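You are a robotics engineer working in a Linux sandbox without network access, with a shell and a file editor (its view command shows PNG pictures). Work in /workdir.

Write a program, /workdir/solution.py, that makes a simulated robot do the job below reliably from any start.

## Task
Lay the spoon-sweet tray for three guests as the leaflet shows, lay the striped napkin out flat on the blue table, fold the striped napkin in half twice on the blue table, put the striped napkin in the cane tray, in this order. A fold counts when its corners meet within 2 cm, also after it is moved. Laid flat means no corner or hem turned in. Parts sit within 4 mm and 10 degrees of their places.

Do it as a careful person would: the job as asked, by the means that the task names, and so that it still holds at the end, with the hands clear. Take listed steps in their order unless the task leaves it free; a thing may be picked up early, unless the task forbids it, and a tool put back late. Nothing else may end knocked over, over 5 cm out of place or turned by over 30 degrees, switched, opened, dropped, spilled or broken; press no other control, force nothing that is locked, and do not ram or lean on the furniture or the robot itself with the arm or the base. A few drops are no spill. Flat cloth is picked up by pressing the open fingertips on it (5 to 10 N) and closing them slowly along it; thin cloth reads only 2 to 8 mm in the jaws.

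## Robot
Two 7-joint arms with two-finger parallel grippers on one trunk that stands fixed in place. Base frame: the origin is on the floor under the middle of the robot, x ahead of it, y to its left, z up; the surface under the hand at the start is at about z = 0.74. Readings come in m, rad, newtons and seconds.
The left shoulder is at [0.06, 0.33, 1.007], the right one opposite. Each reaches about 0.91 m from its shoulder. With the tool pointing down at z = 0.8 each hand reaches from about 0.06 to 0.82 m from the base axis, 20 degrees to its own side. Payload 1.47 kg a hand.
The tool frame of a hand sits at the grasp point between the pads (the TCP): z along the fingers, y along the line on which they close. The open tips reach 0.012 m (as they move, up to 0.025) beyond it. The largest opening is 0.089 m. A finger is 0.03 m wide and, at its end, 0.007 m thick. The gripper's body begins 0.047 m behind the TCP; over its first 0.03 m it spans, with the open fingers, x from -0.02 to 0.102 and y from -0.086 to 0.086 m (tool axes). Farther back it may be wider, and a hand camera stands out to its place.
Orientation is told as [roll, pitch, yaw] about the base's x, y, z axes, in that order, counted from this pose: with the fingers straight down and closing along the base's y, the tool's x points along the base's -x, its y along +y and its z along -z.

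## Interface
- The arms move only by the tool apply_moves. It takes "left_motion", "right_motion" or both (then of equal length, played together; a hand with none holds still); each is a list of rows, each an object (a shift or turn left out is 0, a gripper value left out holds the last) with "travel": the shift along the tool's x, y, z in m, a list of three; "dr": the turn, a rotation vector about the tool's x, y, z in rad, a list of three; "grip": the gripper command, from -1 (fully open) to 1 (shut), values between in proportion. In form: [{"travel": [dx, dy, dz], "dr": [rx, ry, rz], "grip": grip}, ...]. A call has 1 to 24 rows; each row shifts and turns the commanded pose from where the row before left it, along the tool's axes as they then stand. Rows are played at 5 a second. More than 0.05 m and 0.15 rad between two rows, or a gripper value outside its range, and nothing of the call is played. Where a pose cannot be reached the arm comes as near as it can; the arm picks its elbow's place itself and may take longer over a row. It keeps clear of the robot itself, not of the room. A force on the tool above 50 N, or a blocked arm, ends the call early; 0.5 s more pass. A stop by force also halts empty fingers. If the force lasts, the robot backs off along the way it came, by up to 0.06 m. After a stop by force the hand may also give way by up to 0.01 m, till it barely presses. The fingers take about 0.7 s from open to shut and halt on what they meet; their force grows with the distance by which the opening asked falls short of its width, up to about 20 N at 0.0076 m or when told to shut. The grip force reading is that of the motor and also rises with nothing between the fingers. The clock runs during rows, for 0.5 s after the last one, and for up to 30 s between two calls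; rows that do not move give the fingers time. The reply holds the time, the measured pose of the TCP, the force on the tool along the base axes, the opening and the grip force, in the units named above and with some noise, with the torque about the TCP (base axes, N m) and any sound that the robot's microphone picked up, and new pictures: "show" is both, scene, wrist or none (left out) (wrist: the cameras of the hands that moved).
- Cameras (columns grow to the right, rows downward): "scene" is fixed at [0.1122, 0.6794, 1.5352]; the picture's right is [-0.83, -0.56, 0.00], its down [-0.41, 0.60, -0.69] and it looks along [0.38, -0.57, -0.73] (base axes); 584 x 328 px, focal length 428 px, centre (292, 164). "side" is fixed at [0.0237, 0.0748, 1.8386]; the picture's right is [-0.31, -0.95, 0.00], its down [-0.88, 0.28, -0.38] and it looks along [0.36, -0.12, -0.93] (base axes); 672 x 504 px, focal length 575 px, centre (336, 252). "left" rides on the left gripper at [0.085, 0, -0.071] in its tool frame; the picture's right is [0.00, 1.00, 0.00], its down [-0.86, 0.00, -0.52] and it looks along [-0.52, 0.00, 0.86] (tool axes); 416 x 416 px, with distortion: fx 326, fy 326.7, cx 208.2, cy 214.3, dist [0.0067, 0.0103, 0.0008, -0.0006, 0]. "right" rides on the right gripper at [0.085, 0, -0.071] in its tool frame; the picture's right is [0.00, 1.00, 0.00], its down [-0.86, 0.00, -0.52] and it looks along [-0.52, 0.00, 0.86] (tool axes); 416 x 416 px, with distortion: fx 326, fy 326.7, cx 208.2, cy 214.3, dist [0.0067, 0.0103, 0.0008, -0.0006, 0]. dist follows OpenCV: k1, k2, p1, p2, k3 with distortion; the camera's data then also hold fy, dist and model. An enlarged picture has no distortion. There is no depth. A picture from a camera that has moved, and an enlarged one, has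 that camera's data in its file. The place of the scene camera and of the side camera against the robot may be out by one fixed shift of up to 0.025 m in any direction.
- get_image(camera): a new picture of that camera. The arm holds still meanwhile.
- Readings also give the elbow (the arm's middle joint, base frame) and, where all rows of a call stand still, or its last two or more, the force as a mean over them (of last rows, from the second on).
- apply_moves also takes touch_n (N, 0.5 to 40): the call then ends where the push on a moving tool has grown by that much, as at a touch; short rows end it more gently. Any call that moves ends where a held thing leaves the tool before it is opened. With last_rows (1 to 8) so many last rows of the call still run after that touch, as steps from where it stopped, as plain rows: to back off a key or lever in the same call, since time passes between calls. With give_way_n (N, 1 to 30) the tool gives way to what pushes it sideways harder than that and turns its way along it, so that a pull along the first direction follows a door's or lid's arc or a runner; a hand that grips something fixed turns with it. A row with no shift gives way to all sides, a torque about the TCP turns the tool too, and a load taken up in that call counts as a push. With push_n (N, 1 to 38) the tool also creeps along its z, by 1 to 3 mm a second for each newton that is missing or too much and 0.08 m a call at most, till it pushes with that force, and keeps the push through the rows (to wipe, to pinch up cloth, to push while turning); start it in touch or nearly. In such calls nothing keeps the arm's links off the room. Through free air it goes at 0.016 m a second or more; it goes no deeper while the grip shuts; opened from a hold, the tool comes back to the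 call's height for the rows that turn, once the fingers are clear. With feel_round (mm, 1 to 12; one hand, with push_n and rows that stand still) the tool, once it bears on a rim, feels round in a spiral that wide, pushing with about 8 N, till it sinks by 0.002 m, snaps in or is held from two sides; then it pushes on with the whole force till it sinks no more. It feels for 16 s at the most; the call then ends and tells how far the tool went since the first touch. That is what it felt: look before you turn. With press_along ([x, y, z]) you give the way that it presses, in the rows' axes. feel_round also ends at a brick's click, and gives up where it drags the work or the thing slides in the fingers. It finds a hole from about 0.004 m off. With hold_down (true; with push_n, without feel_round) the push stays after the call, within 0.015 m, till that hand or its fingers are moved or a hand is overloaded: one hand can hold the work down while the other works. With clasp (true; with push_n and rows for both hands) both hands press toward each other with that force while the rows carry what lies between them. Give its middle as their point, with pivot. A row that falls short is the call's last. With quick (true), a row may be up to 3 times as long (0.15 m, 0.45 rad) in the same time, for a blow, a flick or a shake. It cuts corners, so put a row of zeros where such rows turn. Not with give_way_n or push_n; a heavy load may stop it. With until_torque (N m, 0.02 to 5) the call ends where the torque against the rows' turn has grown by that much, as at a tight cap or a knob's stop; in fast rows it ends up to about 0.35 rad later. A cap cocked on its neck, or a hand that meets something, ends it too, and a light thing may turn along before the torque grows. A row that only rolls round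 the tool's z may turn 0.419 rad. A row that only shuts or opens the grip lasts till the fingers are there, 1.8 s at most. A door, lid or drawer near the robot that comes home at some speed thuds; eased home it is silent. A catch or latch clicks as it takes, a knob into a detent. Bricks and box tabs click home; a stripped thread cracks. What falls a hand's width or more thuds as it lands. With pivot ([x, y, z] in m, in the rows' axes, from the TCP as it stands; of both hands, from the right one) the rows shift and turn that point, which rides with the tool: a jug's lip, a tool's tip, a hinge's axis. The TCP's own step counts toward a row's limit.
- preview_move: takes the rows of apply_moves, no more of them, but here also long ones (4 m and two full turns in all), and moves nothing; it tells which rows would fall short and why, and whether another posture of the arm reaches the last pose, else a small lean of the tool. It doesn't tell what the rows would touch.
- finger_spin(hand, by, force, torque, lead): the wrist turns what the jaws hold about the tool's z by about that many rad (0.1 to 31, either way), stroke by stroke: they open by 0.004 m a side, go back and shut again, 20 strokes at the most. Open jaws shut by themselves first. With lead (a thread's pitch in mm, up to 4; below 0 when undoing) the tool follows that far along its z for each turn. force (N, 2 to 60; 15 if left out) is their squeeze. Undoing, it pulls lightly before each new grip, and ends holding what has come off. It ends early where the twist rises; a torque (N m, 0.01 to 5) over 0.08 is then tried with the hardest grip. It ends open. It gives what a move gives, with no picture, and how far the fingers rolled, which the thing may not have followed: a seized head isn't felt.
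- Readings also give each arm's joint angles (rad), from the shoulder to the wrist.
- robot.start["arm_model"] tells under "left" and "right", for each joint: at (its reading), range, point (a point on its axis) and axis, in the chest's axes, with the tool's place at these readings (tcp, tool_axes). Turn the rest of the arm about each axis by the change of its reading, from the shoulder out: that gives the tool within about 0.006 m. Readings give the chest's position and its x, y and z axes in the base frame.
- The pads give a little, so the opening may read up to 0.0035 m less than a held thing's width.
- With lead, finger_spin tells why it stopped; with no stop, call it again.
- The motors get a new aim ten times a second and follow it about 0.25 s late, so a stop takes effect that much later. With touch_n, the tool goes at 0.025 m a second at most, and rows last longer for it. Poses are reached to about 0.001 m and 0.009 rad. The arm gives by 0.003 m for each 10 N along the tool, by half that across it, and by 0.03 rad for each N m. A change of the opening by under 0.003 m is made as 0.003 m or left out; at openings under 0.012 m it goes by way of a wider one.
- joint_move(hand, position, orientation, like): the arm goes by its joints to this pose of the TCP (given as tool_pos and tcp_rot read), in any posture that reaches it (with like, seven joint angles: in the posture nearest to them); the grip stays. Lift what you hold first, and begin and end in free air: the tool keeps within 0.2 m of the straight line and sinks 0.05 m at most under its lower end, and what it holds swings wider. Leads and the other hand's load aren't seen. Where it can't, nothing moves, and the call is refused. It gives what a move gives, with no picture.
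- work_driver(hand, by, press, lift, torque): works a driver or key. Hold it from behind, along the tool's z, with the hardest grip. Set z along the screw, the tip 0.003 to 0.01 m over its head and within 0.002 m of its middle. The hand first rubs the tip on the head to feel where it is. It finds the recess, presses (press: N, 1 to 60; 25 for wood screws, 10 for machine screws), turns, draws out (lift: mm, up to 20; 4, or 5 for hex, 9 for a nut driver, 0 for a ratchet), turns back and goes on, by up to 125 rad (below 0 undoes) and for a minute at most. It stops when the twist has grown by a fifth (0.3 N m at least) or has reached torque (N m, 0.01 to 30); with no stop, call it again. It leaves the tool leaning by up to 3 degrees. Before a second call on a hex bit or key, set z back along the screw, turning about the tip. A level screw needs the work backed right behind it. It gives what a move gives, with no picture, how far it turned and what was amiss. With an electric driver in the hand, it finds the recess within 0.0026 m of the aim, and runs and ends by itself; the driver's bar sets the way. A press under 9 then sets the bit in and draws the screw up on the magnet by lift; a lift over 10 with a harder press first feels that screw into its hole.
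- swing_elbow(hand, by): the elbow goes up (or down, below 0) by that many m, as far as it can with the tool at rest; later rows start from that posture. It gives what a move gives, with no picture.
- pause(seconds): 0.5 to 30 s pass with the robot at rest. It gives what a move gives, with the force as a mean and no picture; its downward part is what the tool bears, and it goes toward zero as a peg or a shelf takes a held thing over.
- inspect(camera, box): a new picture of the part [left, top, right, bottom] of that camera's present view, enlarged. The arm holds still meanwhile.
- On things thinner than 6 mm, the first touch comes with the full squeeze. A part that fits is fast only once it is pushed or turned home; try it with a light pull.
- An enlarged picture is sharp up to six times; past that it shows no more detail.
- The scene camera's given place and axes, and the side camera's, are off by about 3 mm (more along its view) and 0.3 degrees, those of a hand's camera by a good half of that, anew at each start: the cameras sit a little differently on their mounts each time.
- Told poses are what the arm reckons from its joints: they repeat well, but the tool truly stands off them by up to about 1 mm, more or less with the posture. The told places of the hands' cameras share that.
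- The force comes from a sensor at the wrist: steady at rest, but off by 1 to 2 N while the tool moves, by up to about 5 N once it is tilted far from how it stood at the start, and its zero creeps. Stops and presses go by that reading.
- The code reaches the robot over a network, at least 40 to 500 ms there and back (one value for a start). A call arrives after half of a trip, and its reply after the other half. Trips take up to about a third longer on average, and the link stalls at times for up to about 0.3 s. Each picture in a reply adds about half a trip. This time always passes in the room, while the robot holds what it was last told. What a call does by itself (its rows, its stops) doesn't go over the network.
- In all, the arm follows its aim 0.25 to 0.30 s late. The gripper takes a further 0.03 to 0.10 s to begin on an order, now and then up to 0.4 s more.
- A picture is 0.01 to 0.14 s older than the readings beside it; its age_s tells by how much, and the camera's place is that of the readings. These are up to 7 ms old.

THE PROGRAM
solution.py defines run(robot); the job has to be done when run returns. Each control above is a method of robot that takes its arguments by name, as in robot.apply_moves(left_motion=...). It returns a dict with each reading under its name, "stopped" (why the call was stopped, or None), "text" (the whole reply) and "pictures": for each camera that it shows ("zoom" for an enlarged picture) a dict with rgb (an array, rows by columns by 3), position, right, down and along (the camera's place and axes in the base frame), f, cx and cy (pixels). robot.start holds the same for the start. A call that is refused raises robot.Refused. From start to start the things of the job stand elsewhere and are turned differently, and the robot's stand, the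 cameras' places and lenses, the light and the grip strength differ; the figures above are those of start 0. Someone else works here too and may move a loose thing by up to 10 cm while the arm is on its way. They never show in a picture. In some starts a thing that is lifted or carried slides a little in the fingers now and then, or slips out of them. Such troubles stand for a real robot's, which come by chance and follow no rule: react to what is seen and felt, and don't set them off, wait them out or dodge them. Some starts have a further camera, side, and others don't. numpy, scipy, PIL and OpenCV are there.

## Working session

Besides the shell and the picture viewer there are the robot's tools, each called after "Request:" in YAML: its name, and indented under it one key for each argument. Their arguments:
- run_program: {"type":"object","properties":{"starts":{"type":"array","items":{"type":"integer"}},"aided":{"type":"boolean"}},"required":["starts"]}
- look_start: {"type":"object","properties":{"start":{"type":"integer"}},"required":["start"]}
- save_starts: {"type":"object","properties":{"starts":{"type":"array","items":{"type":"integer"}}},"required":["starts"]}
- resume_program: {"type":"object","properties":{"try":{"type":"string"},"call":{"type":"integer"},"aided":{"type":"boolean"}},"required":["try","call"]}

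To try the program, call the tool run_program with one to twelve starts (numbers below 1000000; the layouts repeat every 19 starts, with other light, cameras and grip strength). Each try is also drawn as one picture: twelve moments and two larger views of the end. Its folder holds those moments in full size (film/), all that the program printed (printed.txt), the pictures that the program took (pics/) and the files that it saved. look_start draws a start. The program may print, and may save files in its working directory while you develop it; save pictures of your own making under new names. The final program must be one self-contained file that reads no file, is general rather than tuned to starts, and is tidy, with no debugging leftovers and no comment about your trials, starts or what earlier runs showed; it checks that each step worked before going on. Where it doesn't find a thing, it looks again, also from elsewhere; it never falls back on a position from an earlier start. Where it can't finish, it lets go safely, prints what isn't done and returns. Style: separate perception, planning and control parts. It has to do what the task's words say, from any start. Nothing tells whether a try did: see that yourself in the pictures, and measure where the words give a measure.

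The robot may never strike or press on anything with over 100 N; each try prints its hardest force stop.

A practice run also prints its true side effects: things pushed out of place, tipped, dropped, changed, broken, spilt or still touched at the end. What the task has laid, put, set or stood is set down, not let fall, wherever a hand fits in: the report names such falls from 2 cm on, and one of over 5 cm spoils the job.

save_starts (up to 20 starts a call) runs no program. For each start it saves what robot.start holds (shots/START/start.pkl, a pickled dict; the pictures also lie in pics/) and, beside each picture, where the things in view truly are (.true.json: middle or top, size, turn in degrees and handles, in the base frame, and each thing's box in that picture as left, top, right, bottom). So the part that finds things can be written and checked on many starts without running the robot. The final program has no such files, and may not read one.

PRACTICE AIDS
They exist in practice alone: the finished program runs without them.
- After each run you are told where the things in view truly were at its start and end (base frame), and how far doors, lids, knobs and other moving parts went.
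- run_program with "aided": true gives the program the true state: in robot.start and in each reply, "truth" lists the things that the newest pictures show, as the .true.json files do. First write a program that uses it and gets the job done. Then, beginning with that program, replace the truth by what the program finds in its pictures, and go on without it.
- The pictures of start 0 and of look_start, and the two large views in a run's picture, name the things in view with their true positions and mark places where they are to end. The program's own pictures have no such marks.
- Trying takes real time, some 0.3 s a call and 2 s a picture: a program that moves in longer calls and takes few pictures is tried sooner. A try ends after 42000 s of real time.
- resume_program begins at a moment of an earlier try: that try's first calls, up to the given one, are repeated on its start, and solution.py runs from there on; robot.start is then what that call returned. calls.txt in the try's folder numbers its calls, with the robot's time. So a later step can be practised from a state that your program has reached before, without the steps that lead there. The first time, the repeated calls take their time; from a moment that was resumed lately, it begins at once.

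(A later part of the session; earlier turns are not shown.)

```bash
cd /workdir; python3 dev/cl.py '036*' | cut -c1-620; python3 dev/cl.py '035*' | cut -c1-420; ls runs | wc -l; df -h /workdir | tail -1
```

```text
220 | #51 37 tug 4.2 | #65 46 1.9/7.6 | #83 85 1.9/2.7 | #102 90d4 1.9/1.9 | #119 89d9 1.9/3.0 | #138 91d3 1.9/6.1 | #158 89d10 1.9/3.0 | #177 92d4 1.9/3.0 | #196 92d3 1.9/3.0 | #215 92d3 1.9/5.3 | #237 93d3 1.9/3.0 | #256 92d3 1.9/7.6 | #273 90d6 1.9/4.9 | #295 93d3 1.9/8.0 | #312 88d7 1.9/1.9 | #331 91d6 1.9/6.5 | #351 88d7 1.9/1.9 | #371 91d7 1.9/2.7 | #388 89d6 1.9/1.9 | #407 91d10 1.9/6.5 | #427 90d6 1.9/4.9 | #449 91d6 1.9/6.1 | #471 88d7 1.9/3.0 | #488 90d6 1.9/6.8 | #510 92d9 1.9/2.7 | #527 85 1.9/6.1 | #551 86d11 1.9/6.8 | #571 90d11 1.9/10.6 | #590 89d8 1.9/3.0 | #607 88d14 1.9/10.3 | #626 86d3 1.9/7.6 

221 | #52 34 tug 3.2 | #66 45 1.9/1.9 | #83 87d45 1.9/1.9 | #101 103d9 WIPE5/1.7 | #120 102d8 WIPE5/1.7 | #128 102d8 WIPE5/1 | #136 102d9 WIPE5/1.7 | #144 103d8 FOLD() 37/7:2.6/1.9 | #163 53e7[142,280]d5 L1.9/2.6 | #182 56 A1.9/1.9 | #199 95d40 1.9/1.9 | #216 105d6 WIPE5/1 | #234 105d5 FOLD() 37/7:2.6/1.9 | #254 54e4[143,281]d6 FOLD() 4/12:4.8/5.1 | #273 29E38[145,161]d23 HI L9.3 | #285 65 1.9/8.0 | #307 69 L1.9/1.9 | #324 103d15 WIPE5/1.7 | #343 102d16 WIPE5/1 | #351 102d14 WIPE10/2.6 | #359 103d11 WIPE5/1 | #367 103d11 WIPE5/1 | #375 103d11 WIPE10/2.6 | #383 103d11 FLIP 1.9/1.9 | #401 91d7 1.9/1.9 | #418 104d12

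222 | #51 33 tug 2.7 | #65 34 tug L3.2 | #79 34 A2.7/2.7 | #102 56 4.0/4.4 | #124 69 9.7/4.8 | #147 74 L2.1/3.6 | #169 84 tug 0.0 xmissit | #189 70 L2.3/5.3 | #211 65 A2.3/2.3 | #231 89d18 2.1/8.4 | #250 92d6 2.3/8.0 | #273 94d6 2.1/2.3 | #295 95d5 2.1/9.7 | #314 97d5 2.1/2.1 | #333 100d4 2.1/3.6 | #355 100d4 2.1/2.3 | #377 99d4 2.3/2.3 | #399 99d4 2.1/2.3 | #421 100d5 2.1/3.2 | #443 99d5 2.1/2.3 | #465 100d4 2.1/2.1 | #484 100d4 2.3/2.3 | #506 100d4 2.1/2.3 | #528 99d4 2.3/2.3 | #550 99d5 2.1/2.3 | #572 99d8 2.3/2.3 | #594 99d5 2.1/2.3 | #616 100d5 2.1/2.3 | #638 99d4 2.1/2.3 | #660 100d5 2.3/2.3 | #682 100d4 2.

223 | #51 36 tug 2.8 | #67 42 2.4/3.6 | #88 46 L3.6/2.4 | #111 44 A4.4/6.0 | #134 43 HI 2.4 | #146 44 I1.6/8.0 | #163 79 2.0/2.4 | #183 101d11 WIPE10/1 | #202 101d9 2.4/2.0 | #222 103d10 WIPE5/1.7 | #241 103d5 WIPE5/1 | #249 103d4 WIPE5/1 | #257 103d5 FOLD() 37/7:2.4/2.4 | #275 54e15[143,282]d7 FOLD() 4/12:4.0/4.0 | #294 28E23[146,148]d6 HI L2.8 | #310 27 A3.2/7.2 | #332 40 6.8/2.4 | #352 60 2.0/4.0 | #372 100d27 WIPE5/2.6 | #390 100d27 WIPE5/1.7 | #398 100d27 WIPE10/1.7 | #406 99d27 2.0/0.0 xmissit | #424 99d26 2.4/3.6 | #444 100d27 WIPE10/1.7 | #462 100d27 WIPE5/1.7 | #470 100d27 WIPE5/1.7 | #478 100d28 WIPE10/

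224 | #51 33 tug 2.0 | #62 43 2.0/3.2 | #83 79 2.0/7.2 | #106 92d10 2.0/4.0 | #126 103d4 WIPE5/2.6 | #142 102d5 WIPE10/1.7 | #150 103d5 WIPE5/1 | #158 103d5 WIPE10/2.6 | #166 104d5 WIPE10/1.7 | #174 103d5 FOLD() 37/7:2.4/2.0 | #193 54e13[141,285]d4 L2.4/2.4 | #213 103d3 WIPE5/2.6 | #229 103d2 WIPE10/1 | #237 104d3 WIPE5/2.6 | #245 104d3 WIPE10/1.7 | #253 103d4 WIPE10/1 | #261 104d2 WIPE10/1.7 | #269 104d2 FOLD() 37/7:2.0/2.0 | #286 54e13[141,283]d3 FOLD() 4/12:4.4/6.0 | #304 28E36[151,152]d8 A0.8/2.4 | #330 36 tug 2.0 | #341 34 L2.0/3.2 | #361 39 A4.8/2.0 | #383 66 3.6/2.8 | #406 90d18 2.4/2.0 | #429 97d5 2.4/2.8

225 | #52 34 tug 2.4 | #66 45 2.0/2.4 | #86 57 2.0/2.4 | #107 83 2.4/2.0 | #128 100d10 2.4/2.4 | #150 103d8 WIPE10/1.7 | #169 104d5 WIPE10/1 | #177 104d5 FOLD() 37/7:2.0/2.0 | #193 54e20[143,283]d6 FOLD() 4/12:4.4/3.2 | #211 31E57[152,172]d25 tug L2.8 | #225 39 2.4/2.0 | #245 54 2.0/2.0 | #267 88d27 3.6/2.0 | #287 88d24 7.2/2.0 | #304 89d32 3.6/2.0 | #324 87d18 2.4/2.4 | #344 102d10 WIPE10/1.7 | #361 103d13 WIPE5/1.7 | #373 103d15 WIPE5/2.6 | #381 102d14 FLIP 2.4/2.8 | #401 93d10 1.6/2.4 | #421 104d9 WIPE10/2.6 | #440 104d8 FOLD() 37/7:2.0/2.0 | #455 54e21[143,283]d4 FOLD() 4/12:4.0/4.8 | #473 29E39[150,155]d13 H

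226 | #50 33 tug 2.9 | #61 30 HI L3.2 | #73 45 tug 8.5 | #84 38 tug L0.0 xmissit | #94 39 HI A2.0 | #106 69 1.6/2.0 t:short t:short | #124 77 2.0/2.0 | #143 99d10 2.0/2.0 | #160 104d7 FOLD() 37/7:2.0/2.0 | #185 53e6[140,280]d3 L2.3/3.6 t:short t:short t:short t:short | #205 48e5[135,284]d6 A2.0/3.6 | #226 92d6 5.6/2.0 t:short t:short t:short | #248 83 L2.0/2.3 | #266 103d6 FOLD() 37/7:2.0/2.0 | #290 53e4[141,282]d4 A10.0/6.0 | #312 47 HI 7.2 | #326 40 HI I2.3 | #338 33 HI F2.0 | #350 31 L6.0/3.2 | #371 34 HI A2.3 | #383 36 2.0/2.3 | #400 78 2.0/2.0 | #418 93d13 2.0/2.0 | #437 92d11 2.0/2.3 | #454 93d6 2.0/2.0 | #

227 | #51 33 tug 2.9 | #65 34 tug L2.9 | #79 33 A3.5/4.1 | #100 47 5.5/3.5 | #122 43 tug L3.2 | #136 43 HI A3.5 | #152 33 HI 3.2 | #167 33 I1.7/6.7 | #185 71 2.0/5.5 | #208 94d31 2.3/2.0 | #231 96d25 2.0/2.3 | #253 97d26 2.0/2.3 | #276 97d24 2.3/2.3 | #298 98d24 2.3/2.3 | #320 97d25 2.0/2.0 | #339 99d24 2.0/2.0 | #358 97d25 2.3/2.0 | #380 99d24 2.0/2.0 | #399 98d24 2.0/2.0 | #418 99d23 2.0/2.3 | #440 97d22 3.2/2.0 | #462 95d25 2.0/2.0 | #481 94d24 2.3/2.0 | #503 95d25 4.3/2.0 | #525 97d23 2.3/2.0 | #547 97d24 2.9/2.0 | #569 96d24 2.9/2.0 | #591 99d24 2.0/2.0 | #610 99d24 2.0/2.3 | #632 95d24 2.0/2.0 | #651 99d24 

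228 | #50 35 tug 3.6 | #64 44 2.5/4.5 | #84 83 2.0/8.4 | #101 88d6 2.0/7.6 | #118 89d8 2.0/1.7 | #135 86d7 2.0/4.8 | #155 90d9 2.0/4.5 | #175 89d9 2.0/2.8 | #192 89d10 2.5/8.4 | #213 86d3 2.5/3.9 | #233 90d8 2.0/2.8 | #253 91d4 2.5/4.5 | #273 91d8 2.5/2.0 | #293 91d8 3.1/4.5 | #313 90d9 2.8/4.5 | #333 91d11 2.0/3.9 | #353 90d11 2.0/8.4 | #371 87d10 2.0/8.4 | #388 88d8 2.5/3.1 | #408 90d10 2.0/8.1 | #425 87d5 2.0/6.4 | #445 82 L2.5/1.7 | #466 88d4 2.5/8.4 | #487 90d5 2.5/2.0 | #507 89d9 2.0/3.1 | #524 90d5 2.5/3.6 | #544 89d10 2.0/5.3 | #565 90d9 2.0/4.5 | #587 89d6 2.5/2.5

229 | #52 33 tug 5.5 | #66 35 tug L5.5 | #82 31 A3.2/10.5 | #99 61 3.2/7.5 | #119 76 2.5/2.0 | #136 92d5 2.0/2.0 | #153 98d22 8.8/2.0 | #170 99d9 4.0/2.0 | #190 98d20 8.0/2.5 | #210 102d20 WIPE10/1.7 | #228 102d19 WIPE5/1.7 | #236 102d19 WIPE5/1 | #244 102d19 WIPE10/1.7 | #252 102d2 FOLD() 37/7:2.0/2.0 | #268 52e13[140,284]d6 L4.7/2.5 | #289 52e47[141,283]d4 A2.5/4.7 | #311 43 HI 2.0 | #323 34 I2.0/1.3 | #340 60 0.0/2.5 xmissit | #359 61 L7.3/2.5 | #379 83 2.0/2.0 | #396 95d11 2.0/2.5 | #416 102d5 WIPE10/1 | #433 102d6 WIPE5/2.6 | #441 102d6 WIPE10/2.6 | #449 102d6 FOLD() 37/7:2.5/3.2 | #467 52e10[140,281]d6 FOLD

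230 | #52 34 tug 2.4 | #63 34 tug L2.9 | #77 34 A2.4/4.3 | #98 69 7.7/2.4 | #118 94d23 1.9/1.9 | #138 102d8 WIPE10/1 | #156 102d4 WIPE10/1 | #164 103d5 WIPE5/1.7 | #172 103d6 WIPE5/1 | #180 103d5 FOLD() 37/7:1.9/1.9 | #196 46e8[140,286]d12 L1.9/4.8 | #216 53 8.4/5.5 | #236 49 L1.9/11.3 | #253 41 A8.4/4.3 | #271 41 HI 9.1 | #283 36 I1.9/5.3 | #304 34 F6.5/6.5 | #324 52 3.6/4.1 | #344 81 1.9/9.6 | #361 88d31 6.0/2.4 | #381 93d23 9.1/3.6 | #401 90d22 1.9/1.7 | #418 89d26 2.4/1.9 | #438 90d25 2.9/1.9 | #458 92d25 2.9/2.4 | #478 90d22 2.9/2.4 | #498 95d21 2.9/3.1 | #519 91d24 4.1/1.9 | #539 95d24 2.4/3.1 | #560 93d20 

231 | #52 33 tug 4.5 | #66 46 6.7/5.1 | #88 63 1.9/1.9 | #108 100d11 WIPE10/1.7 | #126 101d10 WIPE5/1.7 | #134 101d11 WIPE10/1 | #142 101d11 WIPE5/2.6 | #150 102d7 WIPE10/1 | #158 103d8 WIPE5/1.7 | #166 102d8 WIPE5/1 | #174 102d7 WIPE10/2.6 | #182 103d7 FOLD() 37/7:1.9/1.9 | #197 54e11[143,284]d6 L2.4/3.5 | #214 52e12[138,285]d4 A6.7/1.9 | #234 100d14 6.7/1.9 | #251 96d11 1.9/1.9 | #268 104d7 WIPE5/2.6 | #287 104d7 WIPE5/2.6 | #295 103d7 WIPE5/2.6 | #303 103d7 WIPE5/1 | #311 103d6 FOLD() 37/7:1.9/3.2 | #329 53e6[143,279]d4 FOLD() 4/12:6.1/1.9 | #346 30E57[155,163]d29 tug L2.4 | #357 37 2.9/2.4 | #375 33 L3.5/0.0 

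208 | #52 33 tug 3.3 | #66 45 2.3/1.7 | #86 87d7 2.3/2.3 | #109 102d7 FLIP 2.3/2.0 | #130 94d3 8.3/3.3 | #154 92d4 2.6/2.3 | #174 102d7 WIPE2 | #186 99d7 WIPE4 | #200 96d12 WIPE2 | #214 96d8 WIPE2 | #228 95d5 2.3/2.3 | #251 98d6 2.3/2.3 | #274 103d4 FLIP 2.3/2.0 | #295 94d8 WIPE4 | #307 88d6 2.0/2.3 | #327 103d6 FLIP 2.0/2.0 | #345 92d25 WIPE4 | #360 23 HI L8.9 | #372 39 3.3/3.3 | #395 65 2.0/2.6 | #418 89d20 8.9/2.0

209 | #51 35 tug 2.3 | #62 43 2.1/2.8 | #82 70 2.1/3.2 | #104 87d9 2.1/2.1 t:short t:short t:short | #123 100d10 FLIP 2.1/2.1 | #140 93d4 FLIP 2.1/2.1 | #158 91d6 10.3/2.3 | #175 92d13 2.1/2.1 | #192 100d16 WIPE4 | #207 93d15 2.1/2.1 | #224 90d7 2.1/2.1 | #241 101d25 WIPE7 | #255 34 tug L2.1 | #266 40 6.0/8.0 | #286 42 L2.3/2.1 | #304 65 2.3/2.1 | #321 80 2.1/2.1 | #338 99d26 WIPE7 | #352 86d12 2.1/2.1 | #369 100d28 

210 | #52 33 tug 3.2 | #66 36 L2.9/3.2 | #91 42 A3.8/1.9 | #111 76 2.6/2.9 | #133 80 L8.3/2.6 | #153 91d20 2.6/2.6 | #175 103d3 FLIP 2.6/2.6 | #195 92d3 FLIP 3.5/2.9 | #215 82 1.9/1.9 | #232 103d4 1.9/2.6 | #254 105d3 2.6/1.9 | #274 98d4 FLIP 2.9/1.9 | #296 84 2.6/3.5 | #316 104d13 WIPE2 | #331 99d9 WIPE7 | #344 32 tug L1.9 | #358 30 A2.6/3.8 | #378 46 2.6/1.9 | #399 92d13 2.6/7.0 | #421 97d11 WIPE7 | #433 95d13 WIPE

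211 | #51 34 tug 2.3 | #62 35 tug L6.9 | #76 33 A2.8/2.1 | #93 73 9.7/2.1 | #110 100d13 WIPE4 | #122 97d6 FLIP 2.1/8.5 | #139 100d27 WIPE2 | #153 91d17 WIPE7 | #168 72 2.1/0.0 xmissit | #188 73 L2.1/2.1 | #206 84 6.9/2.1 | #226 91d18 8.5/2.1 | #243 92d17 WIPE7 | #256 32 tug L2.3 | #269 30 A2.1/2.1 | #289 51 2.8/2.1 | #306 66 2.3/6.4 | #326 66 L5.3/2.1 | #347 94d15 2.1/2.3 | #365 97d8 FLIP 2.1/2.1 | #382 84 2.1/2.1 | 

212 | #52 33 tug 3.2 | #66 45 2.4/3.2 | #90 78 2.4/2.1 | #111 103d8 WIPE4 | #123 99d6 2.1/2.1 | #140 102d4 FLIP 2.1/2.4 | #161 93d3 2.4/7.7 | #183 93d9 WIPE4 | #197 90d4 FLIP 2.1/2.1 | #217 78 2.4/2.4 | #237 87d6 3.2/2.4 | #257 97d16 6.6/2.4 | #277 103d8 WIPE7 | #291 95d5 FLIP 2.4/2.4 | #311 95d2 3.2/2.8 | #331 94d2 FLIP 2.4/2.4 | #351 94d5 FLIP 4.6/3.2 | #371 82 2.4/3.2 | #391 105d7 WIPE4 | #403 100d7 WIPE4 | #415 9

213 | #53 31 tug 2.2 | #64 33 tug L1.9 | #75 34 HI A1.5 | #87 40 3.3/5.6 | #107 78 1.9/1.9 | #125 100d9 WIPE2 | #138 94d10 WIPE2 | #152 94d4 FLIP 1.9/1.9 | #170 90d8 WIPE2 | #185 83 2.2/2.2 | #205 99d9 WIPE4 | #220 94d6 1.9/1.9 | #240 101d6 FLIP 1.9/1.9 | #258 92d4 1.9/1.9 | #275 101d9 WIPE7 | #287 94d11 WIPE4 | #299 95d12 FLIP 1.9/1.9 | #317 87d12 2.2/1.9 | #338 103d4 FLIP 2.2/1.9 | #358 93d12 WIPE4 | #372 93d12 WIP

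214 | #51 33 tug 2.2 | #62 40 1.9/3.0 | #80 82 1.9/1.9 | #99 103d5 FLIP 1.9/1.9 | #117 93d3 FLIP 5.2/2.2 | #137 90d8 1.9/1.9 | #154 98d7 WIPE7 | #166 94d9 WIPE7 | #178 93d5 FLIP 1.9/1.9 | #197 90d2 FLIP 1.9/1.9 | #215 83 2.2/1.9 | #235 101d7 WIPE2 | #247 96d6 FLIP 1.9/1.9 | #265 88d8 1.9/5.9 | #285 102d11 WIPE7 | #300 43 L3.0/5.2 | #320 63 1.9/4.1 | #343 101d18 WIPE2 | #355 89d13 WIPE4 | #369 92d13 WIPE4 | #383 92d11

215 | #50 34 tug 8.1 | #62 36 tug L3.1 | #76 36 A2.8/2.8 | #97 50 4.8/3.6 | #117 86d12 2.5/2.5 | #137 104d11 WIPE2 | #151 33 tug L3.1 | #167 35 A10.1/0.8 t:lost | #187 49 2.5/3.1 | #209 92d16 WIPE2 | #223 93d14 WIPE4 | #235 92d13 WIPE7 | #249 91d10 WIPE7 | #263 94d10 WIPE4 | #277 95d5 FLIP 2.0/2.5 | #297 91d5 FLIP 2.5/2.0 | #318 92d4 2.8/3.1 | #338 93d4 FLIP 4.8/2.0 | #359 78 10.9/2.0 | #376 88d11 3.6/2.5 | #396 90d6

216 | #51 32 tug 3.9 | #65 35 L2.7/3.6 | #88 36 A2.1/0.9 | #105 45 2.1/4.8 | #126 67 9.3/2.1 | #145 97d19 WIPE7 | #158 94d11 WIPE4 | #172 93d19 FLIP 2.1/2.1 | #189 90d5 FLIP xwasmove | #195 90d6 FLIP 5.7/3.6 | #214 78 2.1/2.1 | #231 103d4 FLIP 2.1/2.1 | #249 92d7 WIPE7 | #263 85 2.1/2.1 | #280 101d8 2.1/2.1 | #299 103d8 WIPE4 | #311 95d14 WIPE7 | #324 94d13 WIPE7 | #337 93d15 WIPE2 | #350 96d4 2.1/2.1 | #367 102d4 FL

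217 | #53 34 tug 2.4 | #64 47 2.0/2.8 | #85 87d17 2.0/2.0 | #104 101d10 WIPE2 | #118 99d10 WIPE4 | #132 95d8 WIPE2 | #146 96d3 2.0/2.4 | #167 102d9 WIPE4 | #181 99d4 FLIP 2.0/2.0 | #198 93d3 FLIP 2.0/2.4 | #218 75 2.4/4.0 | #240 86d18 2.0/2.0 | #257 103d5 2.0/2.4 | #277 104d5 2.0/2.0 | #294 104d5 FLIP 2.0/2.0 | #312 95d4 FLIP 2.0/2.4 | #334 82 4.8/2.0 | #354 102d8 WIPE7 | #368 95d6 FLIP 0.0/2.4 xmissit | #387 98d6 FL

218 | #51 33 tug 2.4 | #62 36 tug L0.0 xmissit | #72 35 A6.9/1.5 | #94 67 2.4/3.6 | #114 90d16 2.0/2.4 | #134 101d8 WIPE2 | #148 96d12 WIPE4 | #160 94d5 FLIP 4.1/2.8 | #180 90d4 3.6/3.6 | #200 101d13 WIPE7 | #214 49 tug L2.0 | #225 42 A5.6/3.6 | #248 79 2.4/2.0 t:short | #269 95d6 2.0/2.0 | #287 104d5 FLIP 2.4/2.0 t:short t:short | #308 93d6 FLIP 3.2/4.3 | #328 94d12 2.0/2.4 | #349 99d9 WIPE4 | #361 98d6 FLIP 4.1/2.0

219 | #52 33 tug 2.4 | #63 35 L2.0/5.4 | #90 39 A2.4/2.0 | #107 76 2.4/2.0 | #124 79 L2.0/2.0 | #142 86d10 7.1/2.0 t:short t:short | #163 84 L2.7/2.0 | #181 88d4 5.1/2.0 t:short t:short t:short | #203 82 L2.7/2.0 | #221 89d5 2.7/2.0 t:short t:short | #239 90d6 8.8/2.0 | #256 89d5 2.4/2.0 t:short t:short | #274 90d5 2.0/2.0 | #291 91d4 2.0/2.0 | #308 91d4 2.0/2.0 | #325 90d3 2.0/2.0 | #342 84 L2.0/2.0 | #360 91d4 5.1/

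190
/dev/vda        252G   13G   69G  16% /
```

```bash
cd /workdir; cat dev/p3_planning.py; cat dev/p5_tray.py
```

```text
# ======================================================================================
# Planning
# ======================================================================================

PARKED = {"left": Pose([0.25, 0.62, 1.10], 4.1), "right": Pose([0.25, -0.62, 1.10], 2.2)}
SURVEY_SPOTS = {"left": [(0.38, 0.32), (0.38, 0.08), (0.62, 0.08), (0.84, 0.14), (0.62, 0.32), (0.62, 0.55), (0.38, 0.55)],
                "right": [(0.38, -0.45), (0.62, -0.45), (0.62, -0.18), (0.38, -0.18)]}
TILTS = (0.0, -0.2, 0.2, -0.4, 0.4, -0.55)
TILT_COST = 5.0


@dataclass
class Grip:
    """How a kind is held: its width, the room left on each side before and after, and how high the fingertips are."""
    width: float
    room_before: float
    room_after: float
    tips_at: float

    def opening(self, room):
        return self.width + 2 * room

    def holds(self, opening):
        return abs(opening - self.width + 0.0015) < 0.004


GRIPS = {"jar": Grip(0.049, 0.008, 0.004, 0.032), "glass": Grip(0.0475, 0.008, 0.004, 0.047),
         "dish": Grip(0.058, 0.007, 0.003, 0.018), "fork": Grip(0.0105, 0.01, 0.007, 0.072)}


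def hand_points(opening):
    """Points on the outside of fingers, gripper, camera and wrist, in the tool's frame."""
    tip = tip_length(opening)
    points = [(x, side * min(opening / 2 + out, 0.086), tip - back) for side in (-1, 1) for x in (-0.015, 0, 0.015)
              for out, back in ((0, 0), (0.007, 0), (0.013, 0.01), (0.013, 0.025), (0.014, 0.04),
                                (0.022, 0.052), (0.034, 0.064), (0.048, 0.078))]
    points += [(x, y, -0.047) for x in (-0.022, 0, 0.022) for y in np.linspace(-0.05, 0.05, 5)]
    points += [(x, y, z) for x, z in ((-0.046, -0.07), (0.068, -0.06), (0.09, -0.052), (0.103, -0.075))
               for y in (-0.018, 0, 0.018)]
    points += [(*(0.055 * heading(angle)), z) for angle in np.arange(8) * np.pi / 4 for z in (-0.11, -0.17, -0.24)]
    return np.array(points)


def clearance(poses, body, solids):
    """For each pose, the least distance from points that ride with the tool to the solids."""
    points = np.array([pose.p + body @ pose.R.T for pose in poses])
    least = np.full(len(poses), 1.0)
    for solid in solids:
        if solid.gap(np.array([pose.xy for pose in poses])).min() > 0.2:
            continue
        gap, over = solid.gap(points), points[..., 2] - TABLE_Z - solid.lift - solid.kind.height
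        apart = np.hypot(np.maximum(gap, 0), np.maximum(over, 0)) + np.minimum(np.maximum(gap, over), 0)
        least = np.minimum(least, apart.min(1))
    return least


def apart_from(solids, thing):
    """The solids without the thing itself, what it stands on, and the forks in its row."""
    return [solid for solid in solids if solid.gap(thing.xy) > (0.05 if solid.kind is thing.kind is FORK else 0)]


def room_alone(hand, pose):
    """The margin of a pose that one hand takes while the other is parked."""
    margin = reach_margin(hand, pose)
    return min(margin, arms_apart({**PARKED, hand: pose})) if margin > 0 and SIDE[hand] * pose.p[1] < 0 else margin


def grasp_pose(thing, yaw, tilt):
    grip = GRIPS[thing.kind.name]
    rise = (tip_length(grip.width) if abs(tilt) < 0.3 or grip.tips_at < 0.02 else 0.018) * np.cos(tilt)
    rise += 0.015 * abs(np.sin(tilt)) * (grip.tips_at < 0.02)
    return Pose(lifted(thing.xy, thing.lift + grip.tips_at + rise), yaw, heading(yaw) * tilt)


def best_grasp(hand, thing, tilt, room, solids):
    """The cheapest way to have the open jaws around a thing, and its cost."""
    yaws = thing.yaw + np.arange(0, 2 * np.pi, np.pi if thing.kind is FORK else np.pi / 36)
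    poses = [grasp_pose(thing, yaw, tilt) for yaw in yaws]
    reach = np.array([min(room_alone(hand, pose), room_alone(hand, pose.moved(up=0.11))) for pose in poses])
    clear = clearance(poses, hand_points(GRIPS[thing.kind.name].opening(room)), apart_from(solids, thing))
    twist = np.array([abs(arm_posture(hand, pose)[2] - np.pi) for pose in poses])
    in_row = [solid.xy - thing.xy for solid in solids if solid.kind is thing.kind is FORK and dist(solid.xy, thing.xy) < 0.06]
    hidden = np.array([any(offset @ heading(yaw) < -0.01 for offset in in_row) for yaw in yaws])
    cost = (2e4 * np.maximum(0.015 - clear, 0) ** 2 + 50 * (clear < 0.001) + 40 * np.maximum(0.03 - reach, 0)
            + 1000 * (reach < 0) + 0.1 * twist + TILT_COST * abs(tilt) + 2 * hidden)
    return poses[cost.argmin()], cost.min()


@dataclass
class Transfer:
    hand: str
    tilt: float
    pick: Pose
    place: Pose
    cost: float


def plan_transfer(part, goal, solids, hands=HANDS):
    """Chooses the hand, its tilt, and how it stands at a part and at the part's goal."""
    grip, plans = GRIPS[part.kind.name], []
    for tilt in TILTS:
        if plans and min(plan.cost for plan in plans) < 2 * TILT_COST * abs(tilt):
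            continue
        for hand in hands:
            pick, pick_cost = best_grasp(hand, part, tilt, grip.room_before, solids)
            place, place_cost = best_grasp(hand, goal, tilt, grip.room_after, apart_from(solids, part))
            plans.append(Transfer(hand, tilt, pick, place, pick_cost + place_cost + 0.3 * (hand == "right")))
    return min(plans, key=lambda plan: plan.cost)


def plan_route(hand, start, goal, body, solids, margin=0.02):
    """Poses that lead up, across and down, no higher than the things in between ask for."""
    goal = wound(hand, goal)
    count = int(max(dist(start.xy, goal.xy) / 0.02, abs(goal.yaw - start.yaw) / 0.2)) + 2
    line = [start.mix(goal, t) for t in np.linspace(0, 1, count)]
    nearest = min(0.26, *(dist(pose.xy, SHOULDER[hand][:2]) for pose in (start, goal)))
    for i, pose in enumerate(line):
        out = pose.xy - SHOULDER[hand][:2]
        line[i] = pose.moved(unit(out) * max(nearest - np.linalg.norm(out), 0))
    height = min(start.height, goal.height)
    while height < 0.36 and clearance([pose.at_height(height) for pose in line], body, solids).min() < margin:
        height += 0.01
    first, last = max(start.height, height), max(goal.height, height)
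    across = [line[i].at_height(first + (last - first) * i / (count - 1)) for i in (*range(0, count - 1, 6), count - 1)]
    return across + [goal]


def bare_spot(near, radius, scene):
    """The nearest place on the table with nothing within a radius."""
    spots = near + patch(*[np.arange(-0.4, 0.4, 0.01)] * 2)
    room = np.min([-scene.table.gap(spots), np.linalg.norm(spots - scene.napkin, axis=1) - 0.14,
                   *(solid.gap(spots) for solid in scene.solids())], 0)
    return spots[(np.linalg.norm(spots - near, axis=1) + 100 * np.maximum(radius - room, 0)).argmin()]


def survey_pose(hand, spot, slant):
    out = spot - SHOULDER[hand][:2]
    return viewing_pose(lifted(spot, 0), 0.47, bearing(out) + np.pi, slant - 2 * max(np.linalg.norm(out) - 0.62, 0), 0.08)


def calibration_poses(hand, tray, solids):
    """Upright poses over the tray, at two heights and turned both ways."""
    out = tray.xy - SHOULDER[hand][:2]
    for radius, low in itertools.product(np.arange(np.clip(np.linalg.norm(out), 0.31, 0.68), 0.3, -0.01), (0.11, 0.15, 0.19)):
        spot = SHOULDER[hand][:2] + unit(out) * radius
        poses = [Pose(lifted(spot, low + rise), bearing(out) + turn * np.pi)
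                 for turn, rise in ((0.5, 0.13), (0.5, 0.0), (1.0, 0.0), (1.5, 0.0), (1.5, 0.13))]
        if (min(reach_margin(hand, pose) for pose in poses) > 0.01
                and clearance(poses, hand_points(MAX_OPENING), solids).min() > 0.015):
            break
    return poses



HOVER = 0.095
SPIRAL = sorted(patch(np.arange(-3, 4) * 0.0015, np.arange(-1, 2) * 0.0016), key=lambda step: np.hypot(step[0], 0.9 * step[1]))
PROBES = SPIRAL[:5] + SPIRAL[:9] + SPIRAL[:13]


@dataclass
class Hold:
    """A part in the jaws: where its foot and its outline are in the tool's frame."""
    part: Thing
    plan: Transfer
    grasp: Pose
    foot: np.ndarray
    outline: np.ndarray


class TrayLayer:
    """Sets the jar, the glasses, the dishes and the forks into the serving tray."""

    def __init__(self, bench):
        self.bench, self.arms, self.scene = bench, bench.arms, bench.scene

    def lay(self):
        for kind in (JAR, GLASS, DISH):
            for place in POCKETS[kind.name]:
                persist(f"a {kind.name} is not in its pocket", self.seat_part, kind, place)
        for slot in self.fork_order():
            persist("a fork is not in the rack", self.stand_fork, slot)

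    def fork_order(self):
        """The rack's slots, beginning farthest from the camera, so that no fork hides the next slot."""
        scene = self.scene
        plan = plan_transfer(scene.block_fork(SLOTS[1]), scene.rack_fork(SLOTS[1]), scene.solids())
        return sorted(SLOTS, key=lambda slot: -scene.rack_fork(slot).xy @ heading(plan.place.yaw))

    def seat_part(self, kind, place):
        scene = self.scene
        parts = [part for part in scene.loose if part.kind is kind]
        if not parts:
            self.bench.survey()
            raise Setback("it is not to be seen")
        part = min(parts, key=lambda part: (part.lift == 0, dist(part.xy, scene.tray.xy)))
        hold = self.pick(part, lambda: part, lambda: scene.seat(kind, place))
        scene.loose.remove(part)
        self.put(hold, lambda: scene.seat(kind, place))
        found = scene.seat(kind, place)
        seen = scene.refresh(self.bench.look(hold.plan.hand), found)
        note('SEATED', kind.name, (found.xy - scene.seat(kind, place).xy) * 1000, seen)
        if seen and (dist(found.xy, scene.seat(kind, place).xy) > 0.004 or kind is DISH and found.score < 0.65):
            scene.loose.append(found)
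            raise Setback("it does not sit in it")
        scene.seated.append((kind, place))

    def stand_fork(self, slot):
        scene = self.scene
        if not scene.forks_in_block:
            raise Trouble("a fork is not in the rack: none is left in the block")
        source = min(scene.forks_in_block, key=lambda slot: (slot == SLOTS[1], scene.block_fork(slot).xy[0]))
        hold = self.pick(scene.block, lambda: scene.block_fork(source), lambda: scene.rack_fork(slot))
        scene.forks_in_block.remove(source)
        self.put(hold, lambda: scene.rack_fork(slot))
        scene.forks_in_rack.append(slot)
        note('RACKED', self.bench.look(hold.plan.hand).hand)

    def hover_over(self, mark, part, goal):
        """Plans a part's transfer and brings the open hand over it, again if a close look shows things moved."""
        bench, scene = self.bench, self.scene
        grip = GRIPS[part().kind.name]
        for _ in range(4):
            plan = plan_transfer(part(), goal(), scene.solids())
            note('PLAN', part().kind.name, plan)
            planned = [thing.xy for thing in scene.standing()]
            bench.take_turn(plan.hand)
            bench.calibrate(plan.hand, scene.tray)
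            bench.travel(plan.hand, plan.pick.moved(up=HOVER), grip.opening(grip.room_before))
            view = bench.look(plan.hand)
            if not scene.refresh(view, mark):
                bench.survey()
                raise Setback("it is not where it was")
            for thing in scene.loose:
                if thing is not mark and dist(thing.xy, mark.xy) < 0.15 and view.sees(thing.corners()) > 0.8:
                    scene.refresh(view, thing)
            if max(dist(xy, thing.xy) for xy, thing in zip(planned, scene.standing())) < 0.012:
                return plan
        raise Setback("it is never found where it was last seen")

    def pick(self, mark, part, goal):
        """Grips a part, whose place follows from the `mark`; `part` and `goal` tell where they are now."""
        arms, plan = self.arms, self.hover_over(mark, part, goal)
        part, hand = part(), plan.hand
        grip = GRIPS[part.kind.name]
        yaw = plan.pick.yaw + (wrap(part.yaw - plan.pick.yaw, np.pi) if part.kind is FORK else 0)
        grasp = grasp_pose(part, yaw, plan.tilt)
        above = grasp.moved(up=part.kind.height - grip.tips_at + 0.006)
        arms.go(hand, above)
        arms.settle(hand, above, tolerance=0.001)
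        if arms.go(hand, grasp, touch_n=8) != "done":
            arms.go(hand, grasp.moved(up=HOVER))
            raise Setback("the fingers met something")
        arms.settle(hand, grasp)
        arms.set_opening([hand], max(grip.width - 0.009, 0), rows=5)
        if not grip.holds(arms.opening(hand)):
            self.let_go(hand, grip.opening(grip.room_before))
            raise Setback("the jaws missed it")
        grasp = arms.pose(hand)
        return Hold(part, plan, grasp, (lifted(part.xy, part.lift) - grasp.p) @ grasp.R * [1, 0, 1],
                    (part.corners() - grasp.p) @ grasp.R)

    def let_go(self, hand, opening):
        arms = self.arms
        arms.set_opening([hand], opening, rows=4)
        arms.go(hand, arms.pose(hand).moved(up=0.04), speed=0.08)
        arms.go(hand, arms.pose(hand).moved(up=HOVER - 0.04))

    def in_hand(self, hold):
        """The held part as it stands now."""
        pose = self.arms.pose(hold.plan.hand)
        foot = pose.p + pose.R @ hold.foot
        return Thing(hold.part.kind, foot[:2], pose.yaw, foot[2] - TABLE_Z)

    def check_hold(self, hold):
        """Gives up a part that has left the jaws, and sets one back that has slid far in them."""
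        hand = hold.plan.hand
        if not GRIPS[hold.part.kind.name].holds(self.arms.opening(hand)):
            self.arms.rest()
            if self.arms.squeeze(hand) > 4:
                self.put_back(hold)
            self.bench.survey()
            raise Setback("it slipped in the fingers")

    def held_over(self, hold, goal, height, offset=(0.0, 0.0)):
        """The pose that holds a part's foot at a height over its goal, offset along the tool's level axes."""
        yaw = hold.plan.place.yaw + (wrap(goal.yaw - hold.plan.place.yaw, np.pi) if goal.kind is FORK else 0)
        pose = Pose([0, 0, 0], yaw, heading(yaw) * hold.plan.tilt)
        return pose.at(lifted(goal.xy + turn2(yaw) @ offset, height) - pose.R @ hold.foot)

    def sight_tines(self, hold):
        """Holds a fork over the bare table to see where its foot is, since it turns easily between the pads."""
        hand, pose = hold.plan.hand, self.arms.pose(hold.plan.hand)
        sight = pose.R @ (hold.foot - CAMERA_AT)
        to_table = pose.R @ hold.foot - 0.13 * sight / sight[2]
        spot = bare_spot(pose.xy + to_table[:2], 0.06, self.scene)
        for ahead in (0.0, 0.025, -0.025):
            self.bench.travel(hand, pose.at(lifted(spot + (ahead, 0.0), 0) - to_table), load=hold.outline)
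            self.check_hold(hold)
            foot = fork_foot(self.bench.look(hand), hold.foot)
            if foot is not None:
                hold.foot = foot * (1, 0.4, 1)
                break
        note('TINES', hold.foot * 1000)

    def aim(self, hold, goal, rim):
        """Holds a part over its goal as a close look shows it; looks from higher up if the tray is not there."""
        bench, scene, hand = self.bench, self.scene, hold.plan.hand
        if hold.part.kind is FORK:
            self.sight_tines(hold)
        for rise in (0.13, 0.2, None):
            bench.travel(hand, self.held_over(hold, goal(), rim + 0.06), load=hold.outline)
            self.check_hold(hold)
            landmark = scene.rack() if goal().kind is FORK else Thing(POCKET[goal().kind.name], goal().xy)
            if scene.align_tray(bench.look(hand), landmark, self.in_hand(hold)) or not rise:
                return
            bench.travel(hand, self.held_over(hold, goal(), rim + rise), load=hold.outline)
            scene.refresh(bench.look(hand), scene.tray, [self.in_hand(hold)], least_shift=0.008)

    def probe(self, hold, start, lowest):
        """Lowers a part from a pose until it touches. Gives its foot's height then, or None without a touch."""
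        arms, hand = self.arms, hold.plan.hand
        touched = arms.go(hand, start, touch_n=5) != "done"
        if not touched:
            arms.settle(hand, start, hold.foot)
            down = lowest - self.in_hand(hold).lift
            touched = arms.go(hand, arms.pose(hand).moved(up=down), speed=0.007, touch_n=3) != "done"
        return self.in_hand(hold).lift if touched else None

    def put(self, hold, goal):
        """Carries a part to its goal and lowers it, at places round about while it meets the rim.
        A part may have slid in the jaws, so a step between two touches tells the floor as well as its height does."""
        arms, hand, grip = self.arms, hold.plan.hand, GRIPS[hold.part.kind.name]
        rim, floor = RACK_TOP if hold.part.kind is FORK else CORK_TOP, goal().lift
        arms.go(hand, arms.pose(hand).moved(up=0.045), speed=0.08)
        self.check_hold(hold)
        offsets, touches, clear = list(PROBES), [], rim + 0.012
        for count in range(len(PROBES)):
            offset = offsets.pop(0)
            if not touches or not offset.any() and (hold.part.kind is FORK or count == 5):
                self.aim(hold, goal, rim)
            depth = self.probe(hold, self.held_over(hold, goal(), clear, offset), floor - 0.005)
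            note('DOWN', hold.part.kind.name, count, offset * 1000, depth or 0.0)
            self.check_hold(hold)
            if depth is None or depth > rim + 0.018:
                arms.go(hand, arms.pose(hand).moved(up=0.03), speed=0.05)
                offsets, touches = list(PROBES), []
                continue
            if depth < 0.4 * rim + 0.6 * floor or any((rim - floor) / 2 < other - depth < rim - floor + 0.003 for other, _ in touches):
                return self.let_go(hand, grip.opening(grip.room_after))
            if hold.part.kind is FORK and len(touches) > 1 and all(abs(other - depth) < 0.0015 for other, _ in touches[:2]):
                hold.foot[2], depth, touches = hold.foot[2] + depth - rim, rim, [(rim, offset)]
            lower = [spot for other, spot in touches if depth - other > (rim - floor) / 2]
            offsets = lower[:1] + offsets
            touches = [(depth, offset)] + ([] if lower else touches)
            clear = depth + 0.004 + (rim - floor) * (depth < floor + 0.018)
            arms.go(hand, arms.pose(hand).moved(up=clear - depth), speed=0.05)
        self.put_back(hold)
        self.bench.survey()
        raise Setback("it does not go in")

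    def put_back(self, hold):
        """Sets a part down where it was taken from."""
        part, hand, grip = hold.part, hold.plan.hand, GRIPS[hold.part.kind.name]
        self.arms.go(hand, self.arms.pose(hand).moved(up=0.04), speed=0.08)
        self.bench.travel(hand, hold.grasp.moved(up=0.06), load=hold.outline + (0, 0, 0.04))
        self.probe(hold, hold.grasp.moved(up=0.035), part.lift - 0.005)
        self.let_go(hand, grip.opening(grip.room_after))
        if part.kind is FORK:
            self.scene.forks_in_block.insert(0, min(SLOTS, key=lambda slot: dist(self.scene.block.outward(slot), part.xy)))
```

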